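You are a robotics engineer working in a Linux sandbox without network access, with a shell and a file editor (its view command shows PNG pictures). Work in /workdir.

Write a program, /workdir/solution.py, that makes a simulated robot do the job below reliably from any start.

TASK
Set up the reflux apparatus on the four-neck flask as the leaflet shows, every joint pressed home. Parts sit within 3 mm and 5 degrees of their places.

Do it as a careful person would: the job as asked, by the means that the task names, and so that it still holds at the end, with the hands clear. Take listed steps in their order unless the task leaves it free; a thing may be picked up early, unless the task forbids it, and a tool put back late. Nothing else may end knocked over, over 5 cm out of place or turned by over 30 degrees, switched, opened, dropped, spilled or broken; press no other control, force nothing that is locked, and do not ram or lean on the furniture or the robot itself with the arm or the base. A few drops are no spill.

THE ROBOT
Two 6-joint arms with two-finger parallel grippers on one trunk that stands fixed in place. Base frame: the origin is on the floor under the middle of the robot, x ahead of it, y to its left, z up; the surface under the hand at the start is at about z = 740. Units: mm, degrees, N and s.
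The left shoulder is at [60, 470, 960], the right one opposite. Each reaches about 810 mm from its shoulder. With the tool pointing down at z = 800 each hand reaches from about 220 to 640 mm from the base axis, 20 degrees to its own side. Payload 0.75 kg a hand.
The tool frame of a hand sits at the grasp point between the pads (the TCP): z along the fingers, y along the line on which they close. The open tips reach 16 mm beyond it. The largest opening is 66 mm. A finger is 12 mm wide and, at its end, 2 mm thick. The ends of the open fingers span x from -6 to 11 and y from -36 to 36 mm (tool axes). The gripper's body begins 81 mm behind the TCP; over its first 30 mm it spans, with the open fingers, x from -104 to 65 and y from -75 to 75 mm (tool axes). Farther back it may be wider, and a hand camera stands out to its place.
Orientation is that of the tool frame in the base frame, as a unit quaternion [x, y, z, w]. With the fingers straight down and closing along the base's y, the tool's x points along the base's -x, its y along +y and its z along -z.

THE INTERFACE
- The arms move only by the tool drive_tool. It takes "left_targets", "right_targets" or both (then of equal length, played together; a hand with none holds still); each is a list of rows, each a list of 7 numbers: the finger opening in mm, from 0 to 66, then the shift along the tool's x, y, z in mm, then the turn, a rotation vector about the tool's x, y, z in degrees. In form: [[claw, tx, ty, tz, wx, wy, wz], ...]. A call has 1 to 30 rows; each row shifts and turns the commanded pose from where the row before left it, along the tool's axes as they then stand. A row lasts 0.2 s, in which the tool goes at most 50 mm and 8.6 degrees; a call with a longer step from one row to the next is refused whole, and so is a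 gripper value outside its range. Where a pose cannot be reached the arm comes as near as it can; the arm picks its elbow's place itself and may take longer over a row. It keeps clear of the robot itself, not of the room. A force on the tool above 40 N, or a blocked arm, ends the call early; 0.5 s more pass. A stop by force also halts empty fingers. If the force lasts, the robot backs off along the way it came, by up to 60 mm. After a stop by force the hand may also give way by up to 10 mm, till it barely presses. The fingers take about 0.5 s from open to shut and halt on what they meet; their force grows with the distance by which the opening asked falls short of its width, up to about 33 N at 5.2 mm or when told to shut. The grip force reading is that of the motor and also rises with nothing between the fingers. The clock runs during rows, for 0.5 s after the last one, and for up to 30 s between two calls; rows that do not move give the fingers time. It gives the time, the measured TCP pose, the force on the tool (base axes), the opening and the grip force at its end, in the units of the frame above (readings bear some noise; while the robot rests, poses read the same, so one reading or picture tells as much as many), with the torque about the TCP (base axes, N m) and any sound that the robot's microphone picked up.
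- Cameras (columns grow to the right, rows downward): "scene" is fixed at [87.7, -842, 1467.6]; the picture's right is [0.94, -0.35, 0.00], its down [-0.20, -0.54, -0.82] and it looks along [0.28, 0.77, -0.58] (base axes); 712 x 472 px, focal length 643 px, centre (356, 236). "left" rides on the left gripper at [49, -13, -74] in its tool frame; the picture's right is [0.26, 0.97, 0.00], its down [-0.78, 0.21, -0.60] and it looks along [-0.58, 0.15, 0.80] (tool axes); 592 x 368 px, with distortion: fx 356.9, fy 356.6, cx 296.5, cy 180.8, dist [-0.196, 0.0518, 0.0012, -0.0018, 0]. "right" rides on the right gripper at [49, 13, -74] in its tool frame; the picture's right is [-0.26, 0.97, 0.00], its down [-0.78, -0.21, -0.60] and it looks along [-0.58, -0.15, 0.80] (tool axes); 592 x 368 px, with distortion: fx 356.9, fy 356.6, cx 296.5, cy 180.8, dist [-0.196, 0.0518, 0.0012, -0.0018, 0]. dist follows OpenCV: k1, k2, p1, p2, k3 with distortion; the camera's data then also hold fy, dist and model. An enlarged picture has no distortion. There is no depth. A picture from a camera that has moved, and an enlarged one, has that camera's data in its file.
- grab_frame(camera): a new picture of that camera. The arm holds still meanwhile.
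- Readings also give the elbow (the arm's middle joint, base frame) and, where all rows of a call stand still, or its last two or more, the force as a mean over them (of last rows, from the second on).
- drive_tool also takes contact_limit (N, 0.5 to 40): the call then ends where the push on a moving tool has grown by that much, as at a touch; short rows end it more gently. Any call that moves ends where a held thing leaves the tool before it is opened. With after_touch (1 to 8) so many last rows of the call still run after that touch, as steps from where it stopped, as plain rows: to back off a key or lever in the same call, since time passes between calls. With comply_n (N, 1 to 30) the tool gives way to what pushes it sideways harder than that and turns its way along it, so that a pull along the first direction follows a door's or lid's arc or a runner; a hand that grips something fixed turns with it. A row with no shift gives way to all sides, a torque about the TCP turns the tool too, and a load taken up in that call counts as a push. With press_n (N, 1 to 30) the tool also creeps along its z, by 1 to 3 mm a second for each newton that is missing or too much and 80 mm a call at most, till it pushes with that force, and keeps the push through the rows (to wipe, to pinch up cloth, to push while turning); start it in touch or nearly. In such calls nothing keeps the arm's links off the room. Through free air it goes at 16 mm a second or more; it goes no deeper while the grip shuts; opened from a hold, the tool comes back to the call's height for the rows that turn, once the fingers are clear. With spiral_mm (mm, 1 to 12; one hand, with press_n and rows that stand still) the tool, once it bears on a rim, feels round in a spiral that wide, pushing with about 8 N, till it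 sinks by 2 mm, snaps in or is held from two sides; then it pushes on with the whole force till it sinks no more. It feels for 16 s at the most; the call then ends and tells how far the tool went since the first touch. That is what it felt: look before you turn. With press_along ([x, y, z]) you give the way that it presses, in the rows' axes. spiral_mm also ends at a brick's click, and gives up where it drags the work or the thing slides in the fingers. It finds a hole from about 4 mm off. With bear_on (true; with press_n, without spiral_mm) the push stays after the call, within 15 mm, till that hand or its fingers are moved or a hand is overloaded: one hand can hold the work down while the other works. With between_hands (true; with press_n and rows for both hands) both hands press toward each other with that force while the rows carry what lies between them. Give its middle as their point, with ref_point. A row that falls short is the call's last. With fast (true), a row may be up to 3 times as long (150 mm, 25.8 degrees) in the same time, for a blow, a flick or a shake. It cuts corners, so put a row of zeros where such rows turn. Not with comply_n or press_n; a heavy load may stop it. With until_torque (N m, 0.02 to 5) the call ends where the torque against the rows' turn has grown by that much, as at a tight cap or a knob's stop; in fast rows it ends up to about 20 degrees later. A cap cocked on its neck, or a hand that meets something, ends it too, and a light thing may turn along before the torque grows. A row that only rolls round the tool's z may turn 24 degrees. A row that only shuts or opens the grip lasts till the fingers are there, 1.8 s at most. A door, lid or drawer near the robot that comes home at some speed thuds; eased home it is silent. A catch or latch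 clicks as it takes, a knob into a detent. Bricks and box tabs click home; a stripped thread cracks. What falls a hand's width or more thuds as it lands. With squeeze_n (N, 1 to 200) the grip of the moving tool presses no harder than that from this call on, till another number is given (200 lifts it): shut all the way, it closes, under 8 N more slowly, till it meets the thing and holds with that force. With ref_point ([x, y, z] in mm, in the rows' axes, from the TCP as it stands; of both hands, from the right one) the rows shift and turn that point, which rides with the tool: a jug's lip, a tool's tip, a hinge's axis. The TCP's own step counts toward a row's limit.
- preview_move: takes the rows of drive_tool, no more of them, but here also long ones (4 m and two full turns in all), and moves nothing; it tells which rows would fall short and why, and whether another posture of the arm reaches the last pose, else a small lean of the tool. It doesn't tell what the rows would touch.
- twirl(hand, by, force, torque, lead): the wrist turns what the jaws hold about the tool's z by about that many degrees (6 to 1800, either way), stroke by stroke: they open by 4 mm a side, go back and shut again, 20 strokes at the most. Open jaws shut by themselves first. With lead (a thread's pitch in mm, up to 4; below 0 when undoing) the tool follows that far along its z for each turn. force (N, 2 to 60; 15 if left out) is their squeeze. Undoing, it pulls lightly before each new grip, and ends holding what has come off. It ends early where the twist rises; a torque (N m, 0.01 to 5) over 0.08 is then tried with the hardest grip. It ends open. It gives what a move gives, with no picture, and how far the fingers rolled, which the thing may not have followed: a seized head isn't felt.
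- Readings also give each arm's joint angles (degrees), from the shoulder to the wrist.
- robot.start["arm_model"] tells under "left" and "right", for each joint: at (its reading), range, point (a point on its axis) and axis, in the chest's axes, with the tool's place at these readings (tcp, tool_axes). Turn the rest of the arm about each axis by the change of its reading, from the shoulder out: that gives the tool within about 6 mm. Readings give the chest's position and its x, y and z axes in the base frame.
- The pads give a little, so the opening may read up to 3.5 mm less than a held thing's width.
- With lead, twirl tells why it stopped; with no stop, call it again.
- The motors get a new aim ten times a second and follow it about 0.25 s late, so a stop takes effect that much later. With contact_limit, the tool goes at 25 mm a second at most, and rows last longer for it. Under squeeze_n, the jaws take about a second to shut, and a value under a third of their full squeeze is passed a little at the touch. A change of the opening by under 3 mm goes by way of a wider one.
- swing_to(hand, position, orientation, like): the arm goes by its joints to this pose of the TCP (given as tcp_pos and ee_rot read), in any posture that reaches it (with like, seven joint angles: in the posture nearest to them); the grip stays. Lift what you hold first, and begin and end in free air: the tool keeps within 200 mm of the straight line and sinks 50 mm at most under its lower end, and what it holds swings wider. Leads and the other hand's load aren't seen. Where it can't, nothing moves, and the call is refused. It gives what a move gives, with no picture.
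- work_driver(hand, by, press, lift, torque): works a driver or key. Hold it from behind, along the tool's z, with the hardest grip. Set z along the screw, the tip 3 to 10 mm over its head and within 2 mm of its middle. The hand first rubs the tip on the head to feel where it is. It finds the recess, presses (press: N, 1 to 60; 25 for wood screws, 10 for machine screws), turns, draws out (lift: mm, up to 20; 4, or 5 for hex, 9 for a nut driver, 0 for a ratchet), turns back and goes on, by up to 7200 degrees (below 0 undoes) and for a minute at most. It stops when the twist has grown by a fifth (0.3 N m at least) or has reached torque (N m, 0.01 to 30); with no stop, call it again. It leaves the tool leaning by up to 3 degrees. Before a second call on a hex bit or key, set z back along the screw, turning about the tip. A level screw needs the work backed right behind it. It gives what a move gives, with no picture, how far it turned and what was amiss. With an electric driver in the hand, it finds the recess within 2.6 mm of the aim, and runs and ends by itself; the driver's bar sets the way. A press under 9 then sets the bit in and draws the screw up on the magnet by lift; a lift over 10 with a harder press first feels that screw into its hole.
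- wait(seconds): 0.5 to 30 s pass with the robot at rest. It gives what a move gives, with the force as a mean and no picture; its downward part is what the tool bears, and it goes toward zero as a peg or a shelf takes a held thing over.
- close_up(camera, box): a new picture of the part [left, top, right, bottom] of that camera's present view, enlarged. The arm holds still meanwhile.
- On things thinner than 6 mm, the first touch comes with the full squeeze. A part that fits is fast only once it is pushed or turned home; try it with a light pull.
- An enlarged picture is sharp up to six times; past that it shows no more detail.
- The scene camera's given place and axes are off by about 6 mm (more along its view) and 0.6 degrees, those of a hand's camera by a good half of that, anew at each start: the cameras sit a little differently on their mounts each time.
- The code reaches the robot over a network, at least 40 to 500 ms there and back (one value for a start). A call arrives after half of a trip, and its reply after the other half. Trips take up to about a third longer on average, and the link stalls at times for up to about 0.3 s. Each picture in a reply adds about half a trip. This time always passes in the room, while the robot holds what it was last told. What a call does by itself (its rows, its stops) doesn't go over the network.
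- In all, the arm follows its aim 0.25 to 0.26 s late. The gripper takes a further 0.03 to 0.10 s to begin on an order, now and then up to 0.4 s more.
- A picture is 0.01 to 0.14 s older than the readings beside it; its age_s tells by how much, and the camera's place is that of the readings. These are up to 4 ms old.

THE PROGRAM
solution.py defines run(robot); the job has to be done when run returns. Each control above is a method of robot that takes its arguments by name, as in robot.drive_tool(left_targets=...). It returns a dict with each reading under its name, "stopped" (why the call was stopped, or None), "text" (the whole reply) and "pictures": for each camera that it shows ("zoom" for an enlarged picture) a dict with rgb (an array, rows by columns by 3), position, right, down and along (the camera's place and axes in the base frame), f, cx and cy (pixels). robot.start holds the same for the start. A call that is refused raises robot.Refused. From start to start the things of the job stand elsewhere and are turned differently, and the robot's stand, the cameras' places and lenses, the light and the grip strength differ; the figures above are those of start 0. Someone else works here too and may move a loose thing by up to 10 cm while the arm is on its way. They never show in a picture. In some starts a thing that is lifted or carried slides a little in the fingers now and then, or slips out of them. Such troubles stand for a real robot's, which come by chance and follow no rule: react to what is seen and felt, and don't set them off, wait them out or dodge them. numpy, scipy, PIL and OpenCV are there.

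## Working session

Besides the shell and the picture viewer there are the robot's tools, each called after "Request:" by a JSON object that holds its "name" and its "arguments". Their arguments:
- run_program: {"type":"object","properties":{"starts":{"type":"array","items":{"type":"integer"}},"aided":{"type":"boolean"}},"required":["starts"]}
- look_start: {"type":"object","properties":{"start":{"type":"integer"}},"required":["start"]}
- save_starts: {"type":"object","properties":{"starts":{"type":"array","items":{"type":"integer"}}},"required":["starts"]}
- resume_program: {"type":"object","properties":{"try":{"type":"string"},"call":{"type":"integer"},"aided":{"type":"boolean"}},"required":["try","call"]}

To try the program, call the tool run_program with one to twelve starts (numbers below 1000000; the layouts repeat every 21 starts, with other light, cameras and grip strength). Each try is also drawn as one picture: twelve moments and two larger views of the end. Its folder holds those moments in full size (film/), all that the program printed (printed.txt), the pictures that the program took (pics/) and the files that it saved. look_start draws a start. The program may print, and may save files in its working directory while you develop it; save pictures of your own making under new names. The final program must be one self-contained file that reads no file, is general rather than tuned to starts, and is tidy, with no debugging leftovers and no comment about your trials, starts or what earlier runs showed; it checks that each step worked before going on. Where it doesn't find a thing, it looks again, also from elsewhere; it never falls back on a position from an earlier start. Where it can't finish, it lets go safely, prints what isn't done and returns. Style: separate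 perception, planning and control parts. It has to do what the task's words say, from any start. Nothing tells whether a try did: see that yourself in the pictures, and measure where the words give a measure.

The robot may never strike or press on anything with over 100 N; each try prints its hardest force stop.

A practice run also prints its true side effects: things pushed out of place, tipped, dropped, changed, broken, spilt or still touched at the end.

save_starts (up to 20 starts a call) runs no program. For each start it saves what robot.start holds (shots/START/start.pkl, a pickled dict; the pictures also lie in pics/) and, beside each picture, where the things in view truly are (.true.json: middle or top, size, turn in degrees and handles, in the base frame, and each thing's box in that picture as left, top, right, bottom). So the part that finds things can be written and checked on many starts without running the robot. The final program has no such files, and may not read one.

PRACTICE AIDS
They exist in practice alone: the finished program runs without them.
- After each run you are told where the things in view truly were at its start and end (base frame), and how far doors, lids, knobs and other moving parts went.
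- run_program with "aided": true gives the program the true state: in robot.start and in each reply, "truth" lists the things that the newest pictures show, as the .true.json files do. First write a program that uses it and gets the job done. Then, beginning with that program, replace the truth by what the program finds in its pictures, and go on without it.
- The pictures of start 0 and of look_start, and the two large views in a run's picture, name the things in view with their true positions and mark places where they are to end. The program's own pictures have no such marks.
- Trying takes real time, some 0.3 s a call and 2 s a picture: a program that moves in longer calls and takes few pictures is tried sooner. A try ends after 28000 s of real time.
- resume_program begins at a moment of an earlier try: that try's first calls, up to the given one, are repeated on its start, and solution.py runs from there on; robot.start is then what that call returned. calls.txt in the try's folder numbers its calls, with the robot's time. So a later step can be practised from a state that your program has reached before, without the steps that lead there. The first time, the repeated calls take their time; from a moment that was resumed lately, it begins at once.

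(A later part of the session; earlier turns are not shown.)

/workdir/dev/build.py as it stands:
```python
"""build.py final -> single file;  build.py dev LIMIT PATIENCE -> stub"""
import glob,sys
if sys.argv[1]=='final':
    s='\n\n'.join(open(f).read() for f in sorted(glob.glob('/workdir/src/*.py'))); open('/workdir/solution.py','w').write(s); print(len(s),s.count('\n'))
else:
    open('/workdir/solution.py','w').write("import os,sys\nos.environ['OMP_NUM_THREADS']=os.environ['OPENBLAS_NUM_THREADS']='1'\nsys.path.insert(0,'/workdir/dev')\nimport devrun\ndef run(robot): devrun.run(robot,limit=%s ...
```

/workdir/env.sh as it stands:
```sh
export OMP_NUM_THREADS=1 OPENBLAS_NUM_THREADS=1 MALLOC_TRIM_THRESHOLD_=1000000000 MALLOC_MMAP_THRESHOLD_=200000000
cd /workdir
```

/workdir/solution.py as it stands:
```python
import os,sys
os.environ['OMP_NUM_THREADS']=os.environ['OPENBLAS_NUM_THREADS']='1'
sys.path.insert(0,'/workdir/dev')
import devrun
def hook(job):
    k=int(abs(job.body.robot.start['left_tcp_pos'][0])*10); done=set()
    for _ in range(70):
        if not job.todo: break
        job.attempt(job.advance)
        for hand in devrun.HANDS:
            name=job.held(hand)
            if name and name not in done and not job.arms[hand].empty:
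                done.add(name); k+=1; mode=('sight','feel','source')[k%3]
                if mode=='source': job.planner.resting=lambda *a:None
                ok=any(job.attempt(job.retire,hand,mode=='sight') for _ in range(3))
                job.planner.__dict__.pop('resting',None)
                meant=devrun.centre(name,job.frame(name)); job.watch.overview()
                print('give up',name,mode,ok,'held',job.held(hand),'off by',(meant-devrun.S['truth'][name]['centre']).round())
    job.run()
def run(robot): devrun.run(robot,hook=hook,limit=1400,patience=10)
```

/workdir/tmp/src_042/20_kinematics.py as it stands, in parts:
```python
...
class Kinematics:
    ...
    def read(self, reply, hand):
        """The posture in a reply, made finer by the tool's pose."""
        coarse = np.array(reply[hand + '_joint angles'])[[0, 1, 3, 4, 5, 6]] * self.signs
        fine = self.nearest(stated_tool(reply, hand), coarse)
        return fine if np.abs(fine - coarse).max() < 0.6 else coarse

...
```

Request:
{"name": "run_program", "arguments": {"starts": [2174,2184,2187,2189], "aided": true}}

```text
start 2174: the program ran to its end; ended at 975 s after 677 calls; force stops 0; side effects: none; picture: runs/044_start2174/film.png
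truly, at the start (base frame, mm): red septum middle [319.0, -197.0, 761.0], turned -96.0 degrees; thermometer adapter middle [296.0, -390.0, 751.0], turned -2.0 degrees; dropping funnel middle [317.0, -10.0, 830.0], turned 106.0 degrees; bulb condenser middle [591.0, 161.0, 834.0], turned -108.0 degrees; yellow thermometer middle [394.0, 126.0, 861.0], turned -106.0 degrees; green stopper middle [476.0, -14.0, 762.0], turned 151.0 degrees; drying tube middle [360.0, -124.0, 783.0], turned -145.0 degrees; glassware holder middle [394.0, 126.0, 782.0], turned -106.0 degrees; glassware holder middle [388.0, -314.0, 759.0], turned -92.0 degrees; scrap tray middle [365.0, 345.0, 754.0], turned -90.0 degrees; leaflet middle [674.0, -158.0, 873.0], turned -91.0 degrees
truly, at the end (base frame, mm): red septum middle [403.0, -100.0, 880.0], turned 149.0 degrees; thermometer adapter middle [450.0, -150.0, 887.0], turned 52.0 degrees; dropping funnel middle [447.0, -22.0, 942.0], turned -89.0 degrees; bulb condenser middle [460.0, -100.0, 961.0], turned -89.0 degrees; yellow thermometer middle [450.0, -148.0, 882.0], turned -158.0 degrees; green stopper middle [450.0, 18.0, 1019.0], turned -39.0 degrees; drying tube middle [450.0, -100.0, 1072.0], turned -146.0 degrees; clamp knob middle [350.0, 480.0, 754.0], turned -90.0 degrees; filter base middle [460.0, 580.0, 817.0], turned -90.0 degrees; filter hood middle [500.0, 440.0, 784.0], turned -90.0 degrees; scrap tray middle [365.0, 345.0, 754.0], turned -90.0 degrees; pressure plate middle [350.0, 690.0, 751.0], turned -90.0 degrees; clogged cartridge middle [520.0, 330.0, 770.0], turned -90.0 degrees; glassware holder middle [388.0, -314.0, 759.0], turned -92.0 degrees; leaflet middle [689.0, 580.0, 873.0], turned -90.0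 degrees
give up adapter feel True held None off by [4. 8. 2.]
Going over it again: the adapter sits otherwise in the fingers than it did.
The adapter is home.
give up septum source True held None off by [3. 2. 1.]
Going over it again: the septum was not where it had been.
The septum is home.
give up condenser sight True held None off by [1. 4. 5.]
Going over it again: the condenser did not snap home.
The condenser is home.
give up funnel feel True held None off by [1. 2. 2.]
The funnel is home.
give up drying tube source True held None off by [3. 3. 1.]
The drying tube is home.
give up stopper sight True held None off by [2. 3. 1.]
The stopper is home.
give up thermometer feel True held None off by [2. 4. 4.]
The thermometer is home.
The apparatus is set up.

start 2184: the program ran to its end; ended at 1143 s after 675 calls; force stops 0; side effects: none; picture: runs/044_start2184/film.png
truly, at the start (base frame, mm): red septum middle [283.0, -95.0, 761.0], turned -60.0 degrees; thermometer adapter middle [430.0, -278.0, 769.0], turned -40.0 degrees; dropping funnel middle [452.0, 132.0, 830.0], turned -7.0 degrees; bulb condenser middle [316.0, 131.0, 834.0], turned 168.0 degrees; yellow thermometer middle [359.0, 70.0, 861.0], turned -89.0 degrees; green stopper middle [324.0, -160.0, 762.0], turned -53.0 degrees; drying tube middle [501.0, -217.0, 795.0], turned -82.0 degrees; glassware holder middle [359.0, 70.0, 782.0], turned -89.0 degrees; glassware holder middle [380.0, -350.0, 759.0], turned -90.0 degrees; leaflet middle [637.0, -281.0, 873.0], turned -91.0 degrees; scrap tray middle [315.0, 295.0, 754.0], turned -90.0 degrees; clogged cartridge middle [470.0, 280.0, 770.0], turned -90.0 degrees
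truly, at the end (base frame, mm): red septum middle [353.0, -150.0, 880.0], turned -62.0 degrees; thermometer adapter middle [400.0, -200.0, 887.0], turned -68.0 degrees; dropping funnel middle [397.0, -71.0, 942.0], turned -94.0 degrees; bulb condenser middle [410.0, -150.0, 961.0], turned -89.0 degrees; yellow thermometer middle [400.0, -198.0, 882.0], turned -122.0 degrees; green stopper middle [400.0, -32.0, 1019.0], turned -146.0 degrees; drying tube middle [400.0, -150.0, 1072.0], turned -67.0 degrees; filter base middle [410.0, 530.0, 817.0], turned -90.0 degrees; clamp knob middle [300.0, 430.0, 754.0], turned -90.0 degrees; filter hood middle [450.0, 390.0, 784.0], turned -90.0 degrees; pressure plate middle [300.0, 640.0, 751.0], turned -90.0 degrees; scrap tray middle [315.0, 295.0, 754.0], turned -90.0 degrees; leaflet middle [639.0, 530.0, 873.0], turned -90.0 degrees; clogged cartridge middle [470.0, 280.0, 770.0], turned -90.0 degrees; glassware holder middle [380.0, -350.0, 759.0], turned -90.0 degrees
give up adapter feel True held None off by [-3. -1. -0.]
The adapter is home.
give up septum source True held None off by [-3. -1. -0.]
Going over it again: the septum caught on its way in.
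The septum is home.
give up condenser sight True held None off by [-4. -0.  0.]
The condenser is home.
give up funnel feel True held None off by [-2. -0.  1.]
The funnel is home.
give up drying tube source True held None off by [-2. 58. 41.]
The drying tube is home.
give up stopper sight True held None off by [-3. -0.  0.]
The stopper is home.
give up thermometer feel True held None off by [-4.  1.  1.]
The thermometer is home.
The apparatus is set up.

start 2187: the program ran to its end; ended at 997 s after 643 calls; force stops 0; side effects: none; picture: runs/044_start2187/film.png
truly, at the start (base frame, mm): red septum middle [449.0, -191.0, 761.0], turned 93.0 degrees; thermometer adapter middle [320.0, -170.0, 769.0], turned 12.0 degrees; dropping funnel middle [344.0, 193.0, 830.0], turned -90.0 degrees; bulb condenser middle [534.0, 217.0, 834.0], turned -18.0 degrees; yellow thermometer middle [516.0, 283.0, 861.0], turned -101.0 degrees; green stopper middle [294.0, 159.0, 762.0], turned 64.0 degrees; drying tube middle [421.0, -75.0, 799.0], turned 132.0 degrees; clamp knob middle [350.0, 680.0, 754.0], turned -90.0 degrees; filter base middle [460.0, 780.0, 817.0], turned -90.0 degrees; pressure plate middle [350.0, 890.0, 751.0], turned -90.0 degrees; filter hood middle [500.0, 640.0, 784.0], turned -90.0 degrees; glassware holder middle [454.0, -55.0, 759.0], turned -94.0 degrees; scrap tray middle [365.0, 545.0, 754.0], turned -90.0 degrees; clogged cartridge middle [520.0, 530.0, 770.0], turned -90.0 degrees
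truly, at the end (base frame, mm): red septum middle [403.0, 100.0, 880.0], turned 168.0 degrees; thermometer adapter middle [450.0, 50.0, 887.0], turned -14.0 degrees; dropping funnel middle [446.0, 179.0, 942.0], turned -92.0 degrees; bulb condenser middle [460.0, 100.0, 961.0], turned -90.0 degrees; yellow thermometer middle [450.0, 52.0, 882.0], turned -29.0 degrees; green stopper middle [450.0, 218.0, 1019.0], turned 79.0 degrees; drying tube middle [450.0, 100.0, 1072.0], turned 113.0 degrees; scrap tray middle [365.0, 545.0, 754.0], turned -90.0 degrees; liner lid middle [375.0, -540.0, 747.0], turned -90.0 degrees; white liner middle [465.0, -540.0, 785.0], turned -90.0 degrees; red gasket middle [350.0, -660.0, 769.0], turned -90.0 degrees; filter hood middle [500.0, 640.0, 784.0], turned -90.0 degrees; parts board middle [415.0, -660.0, 755.0], turned -90.0 degrees; reactor head middle [460.0, -660.0, 781.0], turned -90.0 degrees; clogged cartridge middle [520.0, 530.0, 770.0], turned -90.0 degrees; filter base middle [460.0, 780.0, 817.0], turned -90.0 degrees
give up adapter feel True held None off by [4. 0. 2.]
The adapter is home.
give up septum source True held None off by [4. 0. 0.]
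The septum is home.
Going over it again: the views of the condenser do not agree.
give up condenser sight True held None off by [4. 1. 1.]
The condenser is home.
give up funnel feel True held None off by [4. 2. 1.]
The funnel is home.
give up drying tube source True held None off by [ 8. -2.  1.]
The drying tube is home.
Going over it again: the stopper sits otherwise in the fingers than it did.
give up stopper sight True held None off by [3. 1. 0.]
The stopper is home.
give up thermometer feel True held None off by [4. 1. 0.]
The thermometer is home.
The apparatus is set up.

start 2189: the program ran to its end; ended at 1044 s after 660 calls; force stops 0; side effects: none; picture: runs/044_start2189/film.png
truly, at the start (base frame, mm): red septum middle [348.0, -61.0, 761.0], turned -45.0 degrees; thermometer adapter middle [420.0, -122.0, 769.0], turned -9.0 degrees; dropping funnel middle [438.0, 102.0, 830.0], turned -26.0 degrees; bulb condenser middle [408.0, 310.0, 834.0], turned -40.0 degrees; yellow thermometer middle [482.0, 222.0, 861.0], turned -102.0 degrees; green stopper middle [423.0, -310.0, 751.0], turned -11.0 degrees; drying tube middle [351.0, -275.0, 783.0], turned -125.0 degrees; glassware holder middle [444.0, -227.0, 759.0], turned -98.0 degrees; glassware holder middle [482.0, 222.0, 782.0], turned -102.0 degrees; scrap tray middle [365.0, 445.0, 754.0], turned -90.0 degrees
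truly, at the end (base frame, mm): red septum middle [403.0, 0.0, 880.0], turned -62.0 degrees; thermometer adapter middle [450.0, -50.0, 887.0], turned -34.0 degrees; dropping funnel middle [447.0, 78.0, 942.0], turned -89.0 degrees; bulb condenser middle [460.0, 0.0, 961.0], turned -88.0 degrees; yellow thermometer middle [450.0, -48.0, 882.0], turned -143.0 degrees; green stopper middle [450.0, 118.0, 1019.0], turned 76.0 degrees; drying tube middle [450.0, 0.0, 1072.0], turned -36.0 degrees; liner lid middle [375.0, -640.0, 747.0], turned -90.0 degrees; white liner middle [465.0, -640.0, 785.0], turned -90.0 degrees; red gasket middle [350.0, -760.0, 769.0], turned -90.0 degrees; parts board middle [415.0, -760.0, 755.0], turned -90.0 degrees; reactor head middle [460.0, -760.0, 781.0], turned -90.0 degrees; glassware holder middle [444.0, -227.0, 759.0], turned -98.0 degrees
give up adapter feel True held None off by [1. 3. 0.]
The adapter is home.
give up septum source True held None off by [1. 4. 1.]
The septum is home.
give up condenser sight True held None off by [1. 5. 0.]
The condenser is home.
give up funnel feel True held None off by [2. 1. 2.]
The funnel is home.
give up drying tube source True held None off by [3. 1. 0.]
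The drying tube is home.
give up stopper sight True held None off by [-2. -2.  4.]
Going over it again: things near the stopper may have moved.
The stopper is home.
give up thermometer feel True held None off by [ 2.  3. -0.]
The thermometer is home.
The apparatus is set up.
```

```bash
cd /workdir && . ./env.sh && python3 dev/build.py final && cp solution.py tmp/solution_045.py && ls -la solution.py && awk 'length>120' solution.py | wc -l && wc -l solution.py && grep -n -i -E "trial|debug|\bTODO\b|earlier run|start [0-9]|truth|open\(|pickle|imwrite|savez" solution.py | cut -c1-160 | head -30; python3 -m pyflakes solution.py 2>&1 | head; ls src
```

```text
537111 6016
-rw-r--r-- 1 agent agent 537111 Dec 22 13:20 solution.py
0
6016 solution.py
1847:    def in_the_way(self, todo):
1849:        for i, name in enumerate(todo):
1850:            if self._supposing(seated=todo[:i])._can_pick(name):
1855:            near = sorted((second for second in todo if second != name), key=lambda second: SHAPES[second].solids.at(
1996:    def resting(self, name, todo, faced, origin):
2008:            later = self._supposing(seated=todo[:todo.index(name)], placed={name: frames[i]}).picking(name, faced)
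2615:    def todo(self):
2634:    def _reopen(self, name, reason='may have come loose'):
2640:        views, due = self.overview(), self.todo[0]
2641:        for name in self.todo:
2648:            self._reopen(name)
2650:            self._reopen(due, 'faces the wrong way')
2658:        places = {name: self.watch.marks_of(name)[:2] for name in self.todo}
2660:            self.aside, self.reviewed = self.planner.in_the_way(self.todo), places
2661:        return self.aside or self.todo[0]
2666:        if not self.todo:
2676:        if name == self.todo[0] and self.planner.in_socket(name):
2684:        faced, homeward = self.faced(name), name != self.aside and name == self.todo[0]
2692:        reach = None if pair and pair[1].direct else self.planner.resting(name, self.todo, faced, self.source.frame)
2712:            self.body.popped, place = False, self.planner.seat(self.todo[0])[:3, 3]
2713:            self._reopen(min(self.world.seated, key=lambda name: norm(self.watch.marks_of(name) - place).min()))
2745:        while self.todo and moves < self.PATIENCE:
2753:        faults = [f'the {name} is not home' for name in self.todo]
python3.13: No module named pyflakes
00_head.py
10_geometry.py
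15_shapes.py
20_kinematics.py
22_body.py
30_pictures.py
32_marks.py
35_world.py
37_search.py
38_watch.py
40_space.py
45_grasps.py
47_planner.py
60_arm.py
70_job.py
95_network.py
```

```bash
cd /workdir && . ./env.sh && cat src/70_job.py; cat > tmp/unused.py <<'E'
import ast,collections
src=open('solution.py').read()
t=ast.parse(src)
defs=[];uses=collections.Counter()
for n in ast.walk(t):
    if isinstance(n,(ast.FunctionDef,ast.ClassDef)): defs.append(n.name)
    elif isinstance(n,ast.Name):
        if isinstance(n.ctx,ast.Load): uses[n.id]+=1
        else: defs.append(n.id)
    elif isinstance(n,ast.Attribute):
        if isinstance(n.ctx,ast.Load): uses[n.attr]+=1
        else: defs.append(n.attr)
    elif isinstance(n,(ast.Import,ast.ImportFrom)):
        for a in n.names: defs.append((a.asname or a.name).split('.')[0])
print(sorted({d for d in defs if not uses[d] and not d.startswith('__')}))
E
python3 tmp/unused.py
```

```text
class Mover:
    """Moves the arms through the room, and looks at things from where they are best seen."""

    def __init__(self, robot):
        self.body = Body(robot)
        self.arms, self.watch = self.body.arms, Watch(self.body)
        self.world = self.watch.world
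        self.planner = Planner(self.world, self.arms)

    def frame(self, name):
        return self.world.frame(name, self.watch.postures)

    def tool(self, hand):
        return self.world.kinematics(hand).forward(self.arms[hand].q)

    def held(self, hand):
        return next((name for name, holder in self.world.holders.items() if holder == hand), None)

    def _reach(self, hand, posture, thorough=True):
        """Whether a free way leads to a posture. An arm that goes astray on it takes another from there."""
        for left in (2, 1, 0):
            route = self.planner.route(hand, posture, thorough)
            if route is None:
                return False
            try:
                self.arms[hand].travel(route[1:], 0.7 if self.held(hand) else 1.0)
                return True
            except Astray:
                if not left:
                    raise
        return False

    def go(self, hand, posture):
        if not self._reach(hand, posture):
            raise Setback(f'the {hand} arm finds no free way')

    def line(self, hand, tool, **options):
        self.arms[hand].line(self.world.kinematics(hand), tool, **options)

    def park(self, hand):
        if np.abs(self.arms[hand].q - self.planner.parked[hand]).max() > 4:
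            self.go(hand, self.planner.parked[hand])

    def overview(self):
        """Views of the whole work place from the scene camera, with the arms out of its way."""
        for hand in HANDS:
            if not self.held(hand):
                self.park(hand)
        return self.watch.overview()

    def open_wide(self, hand):
        if self.arms[hand].claw < Arm.WIDEST and self.planner.space(hand).clearance(self.arms[hand].q) > 22:
            self.arms[hand].grip(Arm.WIDEST)

    def look_at(self, points, hands=HANDS, margin=30.0, **wishes):
        """A list with one view of the points from a free hand; it is empty if none gets to see them."""
        offers = [offer for hand in hands if not self.held(hand)
                  for offer in self.planner.viewpoints(hand, points, **wishes)]
        for _, hand, posture in sorted(offers, key=lambda offer: -offer[0])[:4]:
            self.open_wide(hand)
            if self._reach(hand, posture, thorough=False):
                self.open_wide(hand)
                return [self.watch.take(hand, points, margin)]
        return []

    def look_at_facing(self, name, also=Solids()):
        """A list with a view that shows which way a part faces; it is empty if that is sure or does not matter."""
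        if name not in FACINGS or self.world.turn_doubt(name, self.watch.postures) < 1.3:
            return []
        frame, marks = self.frame(name), SHAPES[name].mark_points
        doubt = np.outer(frame[:3, 0], frame[:3, 0]) + 0.02 * np.eye(3)
        return self.look_at(carry(frame, marks[marks[:, 1] > 0] + 6 * Y_AXIS), margin=60, doubt=doubt, also=also)

    def _unknown_side(self, place, views):
        """A doubt that is largest in the direction in which the views tell least about a place."""
        knowledge = 0.1 * np.eye(3)
        for view in views:
            eye = self.world.eye(view.picture.camera, view.postures)
            if view.picture.shows(carry(inverse(eye), place), 20):
                along = unit(place - eye[:3, 3])
                knowledge += np.eye(3) - np.outer(along, along)
        return np.linalg.inv(knowledge)

    def _sweep(self):
        """Places on the table that together cover the work place."""
        middle = self.world.frame('stand')[:3, 3] if 'stand' in self.world.anchors else np.array([430, -50, TABLE])
        return [middle + (x, y, 50) for x, y in ((0, 200), (0, -180), (40, 40), (-40, -60), (-120, 150), (100, -200))]

    def survey(self):
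        """Looks the work place over from above, and finds all things of the job."""
        self.planner.lacking = set(SHAPES)
        views = self.watch.first_views() + self.overview()
        for _ in range(3):
            places = self._sweep()
            for hand, turn in (('left', (0, 2, 4, 0)), ('right', (1, 3, 5, 1))):
                for i in turn:
                    area = places[i] + np.transpose(combinations((-120, 0, 120), (-170, 0, 170), 0))
                    views += self.look_at(area, [hand], 300, doubt=self._unknown_side(places[i], views), nearest=330)
                self.park(hand)
            self.watch.take_stock(views)
            if 'stand' in self.world.anchors:
                return self.find([name for name in SHAPES if name != 'stand'], views, located=True)
        raise Setback('the flask is not to be seen')

    def find(self, names, views, located=False):
        """Looks for things from ever new places, until it is sure where they are."""
        leads = {name: [carry(self.frame(name), SHAPES[name].middle * UP)] * 2 if name in self.world.anchors else []
                 for name in names}
        looks = dict.fromkeys(names, 0)
        while True:
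            for name in names if not located else ():
                self.watch.recognise(name, views)
            located = False
            self.planner.lacking = {name for name in PARTS if name not in self.world.anchors}
            names = [name for name in names if not self.watch.settles(name, views)
                     and looks[name] < (12 if name in self.planner.lacking else 3)]
            if not names:
                break
            name = min(names, key=looks.get)
            fresh = self._look_for(name, leads[name], looks[name], views)
            looks[name] += 1
            self.watch.absorb(fresh)
            views = views + fresh
        if self.planner.lacking:
            raise Setback(f"the {' and the '.join(sorted(self.planner.lacking))} cannot be found")

    def _look_for(self, name, leads, looks, views):
        """New views of where a thing is thought to be, was last, is hinted at, or might be."""
        if name in self.world.anchors:
            points, margin = self.watch.marks_of(name), 60
        elif name == 'leaflet':
            points, margin = self.world.frame('stand')[None, :3, 3] + (200, -100, 130), 400
        else:
            hints = Search(self.world, views).hints(name)
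            places = [*leads, *hints[:2], *hints[:1], *self._sweep()]
            points, margin = places[looks % len(places)][None], 140
        doubt = self._unknown_side(points.mean(0), views[-3:])
        fresh = self.look_at(points, margin=margin, about_things=[name], doubt=doubt, nearest=200 + margin / 2)
        return fresh if looks % 2 else fresh + [self.watch.take('scene', points, margin)]


class Handler(Mover):
    """Picks parts up, passes them from hand to hand and puts them in their places, by eye and by feel."""

    STAND_OFF = (130.0, 100.0, 75.0)
    NUDGED = (2, 2, 1, 1.5, 1.5, 2)                 # what may have happened to a part that stands loose
    STIRRED = (5, 5, 4, 7, 7, 7)
    GRIPPED = (1.5, 0.5, 1.5, 0.7, 2.5, 0.7)        # to a part as the fingers close, in the tool's axes
    SLID = [(1.5, 0.2, 1.5, 0.2, 1.5, 0.2), (6, 1, 6, 1, 10, 1)]
    SWUNG = (25, -25, 50, -50)                      # degrees about the line on which the fingers close
    ROLLED = (0, 0, 0, 0, 0, 3)                     # in its own axes
    RELEASED = (1, 1, 1.5, 1, 1, 3)

    def __init__(self, robot):
        super().__init__(robot)
        self.unmoved = set()    # things that were doubted since the last grasp, but were found in their places

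    def _pivot(self, name):
        """The tool's axes, at the point of a part's axis that lies between the pads."""
        hold = inverse(self.world.local(name))
        return pose(hold[:3, :3], carry(hold, PADS)[2] * UP)

    def _track(self, name, views, spreads, pivot, least=0.0, swings=()):
        """Follows a thing into new views, allowing for ever larger moves; tells whether they show it."""
        before = best = self.world.estimate
        fidelity = 0.0
        for spread, swing in [(spread, 0) for spread in spreads] + [(spreads[-1], swing) for swing in swings]:
            self.world.estimate = before
            self.world.swing(name, pivot, swing)
            self.world.loosen(name, spread, pivot)
            self.world.loosen(name, self.ROLLED)
            self.watch.absorb(views, name)
            evidence = self.watch.evidence(name, views)
            bar = max(fidelity + 0.08, 0.66) if swing else max(fidelity + 0.03, least)
            if evidence.confirms and evidence.fidelity > bar:
                best, fidelity = self.world.estimate, evidence.fidelity
            if fidelity > 0.76:
                break
        self.world.estimate = best
        return fidelity > 0

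    def check_table(self, views, trusted=()):
        """Finds again those loose things that the views leave in doubt; tells whether there were any."""
        doubted = {name: self.watch.marks_of(name) for name in self.world.anchors
                   if name not in ('stand', 'leaflet', *self.world.seated, *trusted)
                   and not self.world.holders[name] and self.watch.evidence(name, views).denies}
        if doubted:
            self.find(list(doubted), views)
        self.unmoved |= {name for name, marks in doubted.items()
                         if name in self.world.anchors and norm(self.watch.marks_of(name) - marks).max() < 8}
        return bool(doubted)

    def _sight(self, name, hand):
        """Makes sure from a hand's camera, and from the scene's if need be, that a part is where it was."""
        pivot, views = pose(place=PARTS[name].middle * UP), []
        for camera, spreads, least in ((hand, [self.NUDGED], 0.66), ('scene', [self.NUDGED, self.STIRRED], 0.55)):
            views.append(self.watch.take(camera, self.watch.marks_of(name), 60))
            if self._track(name, views, spreads, pivot, least):
                return views
        if not self.world.holders[name]:
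            self.find([name], views + self.watch.overview())
        raise Setback(f'the {name} was not where it had been')

    def _approach(self, name, reach):
        """Brings an open hand up to a part by sight, and stops short of it."""
        hand, arm = reach.hand, self.arms[reach.hand]
        if not self.held(other(hand)):
            self.park(other(hand))
        self.open_wide(hand)
        stops = self.planner.stand_off(reach, self.STAND_OFF)
        if self.planner.space(hand).clearance(stops[0][1]) < 8:
            arm.grip(reach.opening)
        self.go(hand, stops[0][1])
        if arm.claw != reach.opening:
            arm.grip(reach.opening)
        for i, (back, _) in enumerate(stops):
            if i:
                self.line(hand, lifted(self.frame(name) @ reach.hold, -back))
            views = self._sight(name, hand)
            step = gap(reach.tool, self.frame(name) @ reach.hold)
            if not self.world.holders[name]:
                if self.check_table(views, self.unmoved) or norm(step[:3]) > 6 or norm(step[3:]) > 5:
                    raise Setback(f'things near the {name} may have moved')
        self.unmoved = set()

    def _grasp(self, name, reach):
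        hand, arm = reach.hand, self.arms[reach.hand]
        self._approach(name, reach)
        tool = self.frame(name) @ reach.hold
        try:
            self.line(hand, lifted(tool, -8), pace=8)
            arm.edge(self.world.kinematics(hand), lifted(tool, -3), PADS)
            arm.settle(self.world.kinematics(hand), tool, PADS)
            local = inverse(self.tool(hand)) @ self.frame(name)
            arm.grip(0)
            if not -4.5 < arm.width - reach.width < 2.5:
                raise Setback(f'the fingers closed to {arm.width:.0f} mm, not on the {name}')
        except Setback:
            self._withdraw(hand, reach.opening)
            raise
        self.world.put(name, centred(local), (0.2, 0.2, 0.2, 0.1, 0.1, 5), hand)
        self.world.loosen(name, self.GRIPPED, self._pivot(name))

    def _withdraw(self, hand, opening):
        self.arms[hand].relax()
        self.arms[hand].grip(opening)
        self.line(hand, lifted(self.tool(hand), -BACK), pace=8)

    def open_idle_hands(self):
        """Opens and draws back a hand that is shut though it has nothing to hold."""
        for hand, arm in self.arms.items():
            if arm.claw == 0 and not self.held(hand):
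                self._withdraw(hand, arm.width + Assessor.SPARES[1])

    def _let_go(self, name, reach):
        self.world.put(name, self.frame(name), self.RELEASED)
        self._withdraw(reach.hand, reach.opening)

    def check_hold(self, name, near=()):
        """Finds how a part sits in the fingers, and how it stands to some points nearby."""
        hand = self.world.holders[name]
        if self.arms[hand].empty:
            raise Setback(f'the {name} slipped from the fingers')
        points = np.r_[self.watch.marks_of(name), np.reshape(near, (-1, 3))]
        views = [self.watch.take(hand), self.watch.take('scene', points)]
        for looks in range(3):
            if looks:
                views += self.look_at(points, about_things=[name], doubt=self._unknown_side(points.mean(0), views))
            if self._track(name, views, self.SLID, self._pivot(name), swings=self.SWUNG):
                return views
        for frame in Search(self.world, views).candidates(name, 3.0):
            if norm(carry(inverse(frame), self.tool(hand)[:3, 3])[:2]) < 25:
                self.world.put(name, inverse(self.tool(hand)) @ frame, Watch.FOUND[True], hand)
                self.world.fit(name, views)
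                break
        raise Setback(f'the {name} has shifted in the fingers')

    def pick(self, name, reach):
        self._grasp(name, reach)
        self.line(reach.hand, shifted(self.tool(reach.hand), reach.lift), pace=6, free=False)
        self.body.popped = False
        self.check_hold(name)

    def press(self, name, reach):
        """Takes hold of a part that stands loose in its socket, and presses it home."""
        self._grasp(name, reach)
        try:
            Lowering(self, name, reach).press()
        finally:
            self._let_go(name, reach)

    def hand_over(self, name, gift, take):
        self.park(take.hand)
        self.go(gift.hand, gift.posture)
        self.check_hold(name)
        self._grasp(name, take)
        self._withdraw(gift.hand, gift.opening)
        self.check_hold(name)

    def put(self, name, reach, home, by_sight=True):
        """Lowers a part into a place and lets go of it; one that goes home is pressed until it snaps."""
        hand, lowering = reach.hand, Lowering(self, name, reach)
        self.park(other(hand))
        self.go(hand, self.world.kinematics(hand).nearest(lowering.tool(lowering.top), reach.posture))
        if by_sight:
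            self._take_aim(name, reach, lowering)
        self.body.snapped = False
        try:
            lowering.descend()
            if home:
                lowering.press()
            else:
                lowering.set_down()
        finally:
            if self.arms[hand].empty or self.body.snapped or lowering.offset()[0] < 10:
                self._let_go(name, reach)
            else:
                self.line(hand, lowering.tool(lowering.top), pace=6, free=False)

    def _take_aim(self, name, reach, lowering):
        """Looks at a held part and at its place until it is sure how the one lies to the other."""
        mouth, before = lowering.frame(lowering.depth)[:3, 3], self.world.estimate
        views, swept = self.check_hold(name, mouth), self.planner.sweep(reach)
        for enough in (0.05, 0.4, np.inf):
            doubt, fresh = lowering.doubt(), []
            if np.trace(doubt) > enough:
                points = np.r_[[mouth + 3 * lowering.way], carry(self.frame(name), np.outer((0, 15, 30), UP))]
                doubt += 1.5 * np.trace(doubt) * np.outer(lowering.way, lowering.way)
                fresh = self.look_at(points, margin=50, about_things=[name], doubt=doubt, also=swept)
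            elif reach.host == SEATS[name][0]:
                fresh = self.look_at_facing(name, swept)
            if fresh:
                views, self.world.estimate = views + fresh, before
                if not self._track(name, views, self.SLID, self._pivot(name), swings=self.SWUNG):
                    raise Setback(f'the views of the {name} do not agree')
        if not self.planner.still_fits(name, reach):
            raise Setback(f'the {name} sits otherwise in the fingers than it did')


def centred(local):
    """A part's frame in the tool's axes, once the pads have pressed its axis into their middle."""
    axis = local[:3, 2]
    between = local[:3, 3] + axis * ((PADS - local[:3, 3]) @ axis)
    turn = rotation(np.degrees(np.cross(axis, unit(axis * (1, 0, 1)))))
    return pose(turn @ local[:3, :3], between * (1, 0, 1) + turn @ (local[:3, 3] - between))


class Lowering:
    """The way of a held part down into a place. Heights are mm above where it is to end."""

    RIM = np.array([12, 7, 4, 1.5, -1, -3, -5.5, -8])   # mm above the mouth at which the tip is steered
    LAG = 6.5                                           # mm by which the tip may trail before it counts as caught
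    PRESS = 9.0                                         # mm by which the command may go beyond the seat

    def __init__(self, mover, name, reach):
        self.mover, self.world, self.name, self.hand, self.host = mover, mover.world, name, reach.hand, reach.host
        self.place = inverse(self.world.frame(reach.host)) @ reach.frame
        self.way, self.top = unit(reach.lift), norm(reach.lift)
        self.depth = self.top - HOVER

    def frame(self, height):
        return shifted(self.world.frame(self.host) @ self.place, height * self.way)

    def tool(self, height):
        return self.frame(height) @ inverse(self.world.local(self.name))

    def offset(self):
        """The tip's height, and how far it lies aside."""
        offset = self.mover.frame(self.name)[:3, 3] - self.frame(0)[:3, 3]
        return offset @ self.way, norm(offset - self.way * (offset @ self.way))

    def doubt(self):
        """The covariance of how far the tip lies aside from the mouth."""
        mouth = carry(inverse(self.world.frame(self.host)), self.frame(self.depth)[:3, 3])
        postures, across = self.mover.watch.postures, np.eye(3) - np.outer(self.way, self.way)
        return self.world.doubt(lambda states: (self.world.frame(self.name, postures, states)[:, :3, 3]
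                                                - carry(self.world.frame(self.host, state=states), mouth)) @ across)

    def _step(self, height):
        """Sends the tip to a height, and tells by how much it trails."""
        arm, kinematics, free = self.mover.arms[self.hand], self.world.kinematics(self.hand), height > self.depth + 1
        if self.offset()[0] - height > 12 or norm(gap(self.mover.tool(self.hand), self.tool(height))[3:]) > 3:
            arm.line(kinematics, self.tool(height), pace=6, free=free)
        else:
            arm.edge(kinematics, self.tool(height), self.world.local(self.name)[:3, 3], free)
        if arm.empty:
            raise Setback(f'the {self.name} slipped from the fingers')
        return self.offset()[0] - height

    def descend(self):
        entry = self.depth + self.RIM
        further = np.linspace(entry[-1], 4, int(entry[-1] / (7 if self.depth < 60 else 11)) + 2)[1:]
        for height in (*entry, *further):
            if height >= 4 and not self.mover.body.snapped and self._step(height) > self.LAG:
                raise Setback(f'the {self.name} caught on its way in')

    def set_down(self):
        for height in (1.5, 0, -1.5):
            if self._step(height) > 2:
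                return

    def press(self):
        for height in np.arange(1.5, -self.PRESS - 1, -1.5):
            if not self.mover.body.snapped:
                self._step(height)
        if not self.mover.body.snapped:
            raise Setback(f'the {self.name} did not snap home')


class Job(Handler):
    """Takes the leaflet's steps in their order, and goes over again what did not work."""

    PATIENCE = 40       # moves without a part coming home
    ASKEW = 3.0         # degrees by which barbs and handle may point off their way

    def __init__(self, robot):
        super().__init__(robot)
        self.aside, self.reviewed = None, {}    # the part to set aside, and the places for which that was decided
        self.source, self.misses = None, 0      # how the held part was picked up, and how often its hold has failed
        self.passes, self.presses = 0, 0
        self.turned = []                        # the parts that were taken out again to be turned

    @property
    def todo(self):
        return [name for name in SEATS if name not in self.world.seated]

    def faced(self, name):
        return name in FACINGS and self.passes < 3

    def _missing(self, name, views):
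        """Whether a seated part is not to be seen in its place, from afar or from near."""
        if not self.watch.evidence(name, views).refutes:
            return False
        return self.watch.evidence(name, self.look_at(self.watch.marks_of(name), about_things=[name])).refutes

    def _askew(self, name):
        """Whether a seated part faces too far off the way that it should."""
        for _ in range(2):
            if views := self.look_at_facing(name):
                self.watch.absorb(views)
        return name in FACINGS and abs(self.planner.turn_off_seat(name)) > self.ASKEW

    def _reopen(self, name, reason='may have come loose'):
        print(f'The {name} {reason}.')
        self.world.put(name, self.frame(name), self.NUDGED)

    def _look_over(self):
        """Brings the places of all things up to date, and ticks off a part that is heard and seen to be home."""
        views, due = self.overview(), self.todo[0]
        for name in self.todo:
            self.world.loosen(name, np.array(self.NUDGED) / 3, pose(place=PARTS[name].middle * UP))
        self.watch.absorb(views)
        if self.body.snapped and self.planner.in_socket(due):
            self.world.fasten(due, self.planner.snapped_frame(due))
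            self.body.snapped, self.passes, self.presses, self.planner.tried = False, 0, 0, []
        for name in [name for name in SEATS if name in self.world.seated and self._missing(name, views)]:
            self._reopen(name)
        if due in self.world.seated and self.turned.count(due) < 3 and self._askew(due):
            self._reopen(due, 'faces the wrong way')
            self.turned, self.presses = self.turned + [due], -1
        if due in self.world.seated:
            print(f'The {due} is home.')
        self.check_table(views)
        return views

    def _next_part(self):
        places = {name: self.watch.marks_of(name)[:2] for name in self.todo}
        if any(name not in self.reviewed or norm(places[name] - self.reviewed[name]).max() > 8 for name in places):
            self.aside, self.reviewed = self.planner.in_the_way(self.todo), places
        return self.aside or self.todo[0]

    def fetch(self):
        """Picks up the next part, or one that has to be set aside first."""
        views = self._look_over()
        if not self.todo:
            return
        name = self._next_part()
        reach = self.planner.picking(name, self.faced(name), not self.aside)
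        if reach is None:
            self.reviewed = {}
            self.find([name, *(second for second in FURNITURE if second not in self.world.anchors)], views)
            raise Setback(f'no hand gets at the {name}')
        self.source, self.misses = reach, 0
        self.planner.tried.append(reach)
        if name == self.todo[0] and self.planner.in_socket(name):
            self.presses += 1
            if self.presses % 3:
                return self.press(name, reach)
        return self.pick(name, reach)

    def deliver(self, name):
        """Brings a held part home, or a step nearer to it."""
        faced, homeward = self.faced(name), name != self.aside and name == self.todo[0]
        reach = homeward and self.misses < 3 and self.planner.seating(name, faced)
        if reach:
            self.misses += 1
            self.planner.tried.append(reach)
            return self.put(name, reach, home=True)
        self.passes, self.misses = self.passes + homeward, 0
        pair = homeward and self.planner.handover(name, faced)
        reach = None if pair and pair[1].direct else self.planner.resting(name, self.todo, faced, self.source.frame)
        if reach and (reach.direct or not pair):
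            self.reviewed = {}
            return self.put(name, reach, home=False)
        if pair := pair or self.planner.handover(name, faced):
            return self.hand_over(name, *pair)
        self.check_table(self.check_hold(name) + self.overview())
        raise Setback(f'there is no place to bring the {name} to')

    def recover(self, name, hand):
        """Looks for a part that has slipped from a hand."""
        frame = self.frame(name)
        self.world.put(name, shifted(frame, (TABLE - frame[2, 3]) * UP), np.ones(6))
        self.arms[hand].grip(30)
        self.find([name], self.watch.overview())

    def advance(self):
        if 'stand' not in self.world.anchors:
            return self.survey()
        if self.body.popped and self.world.seated:
            self.body.popped, place = False, self.planner.seat(self.todo[0])[:3, 3]
            self._reopen(min(self.world.seated, key=lambda name: norm(self.watch.marks_of(name) - place).min()))
        self.open_idle_hands()
        for hand in HANDS:
            if name := self.held(hand):
                return self.recover(name, hand) if self.arms[hand].empty else self.deliver(name)
        if lacking := [name for name in PARTS if name not in self.world.anchors]:
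            return self.find(lacking, self.watch.overview())
        return self.fetch()

    def retire(self, hand, by_sight):
        """Sets down what a hand still holds, at worst back where it came from, and takes the hand out of the way."""
        self.open_idle_hands()
        name = self.held(hand)
        if name and not self.arms[hand].empty:
            reach = self.planner.resting(name, [name], False, pose())
            if reach is None and (by_sight or self.source.hand != hand):
                raise Setback(f'there is no place to set the {name} down')
            self.put(name, reach or self.source, home=False, by_sight=by_sight)
        self.park(hand)

    @staticmethod
    def attempt(step, *arguments):
        """Whether a step goes through."""
        try:
            step(*arguments)
        except (Setback, ValueError) as setback:
            print(f'Going over it again: {setback}.')
            return False
        return True

    def run(self):
        moves, most = 0, 0
        while self.todo and moves < self.PATIENCE:
            self.attempt(self.advance)
            moves = 0 if len(self.world.seated) > most else moves + 1
            most = max(most, len(self.world.seated))
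        for hand in HANDS:
            for by_sight in (True, True, True, False, False, False):
                if self.attempt(self.retire, hand, by_sight):
                    break
        faults = [f'the {name} is not home' for name in self.todo]
        faults += [f'the {name} faces the wrong way' for name in FACINGS
                   if name in self.world.seated and abs(self.planner.turn_off_seat(name)) > 5]
        print(f"Not done: {', '.join(faults)}." if faults else 'The apparatus is set up.')


def run(robot):
    Job(robot).run()
['_']
```

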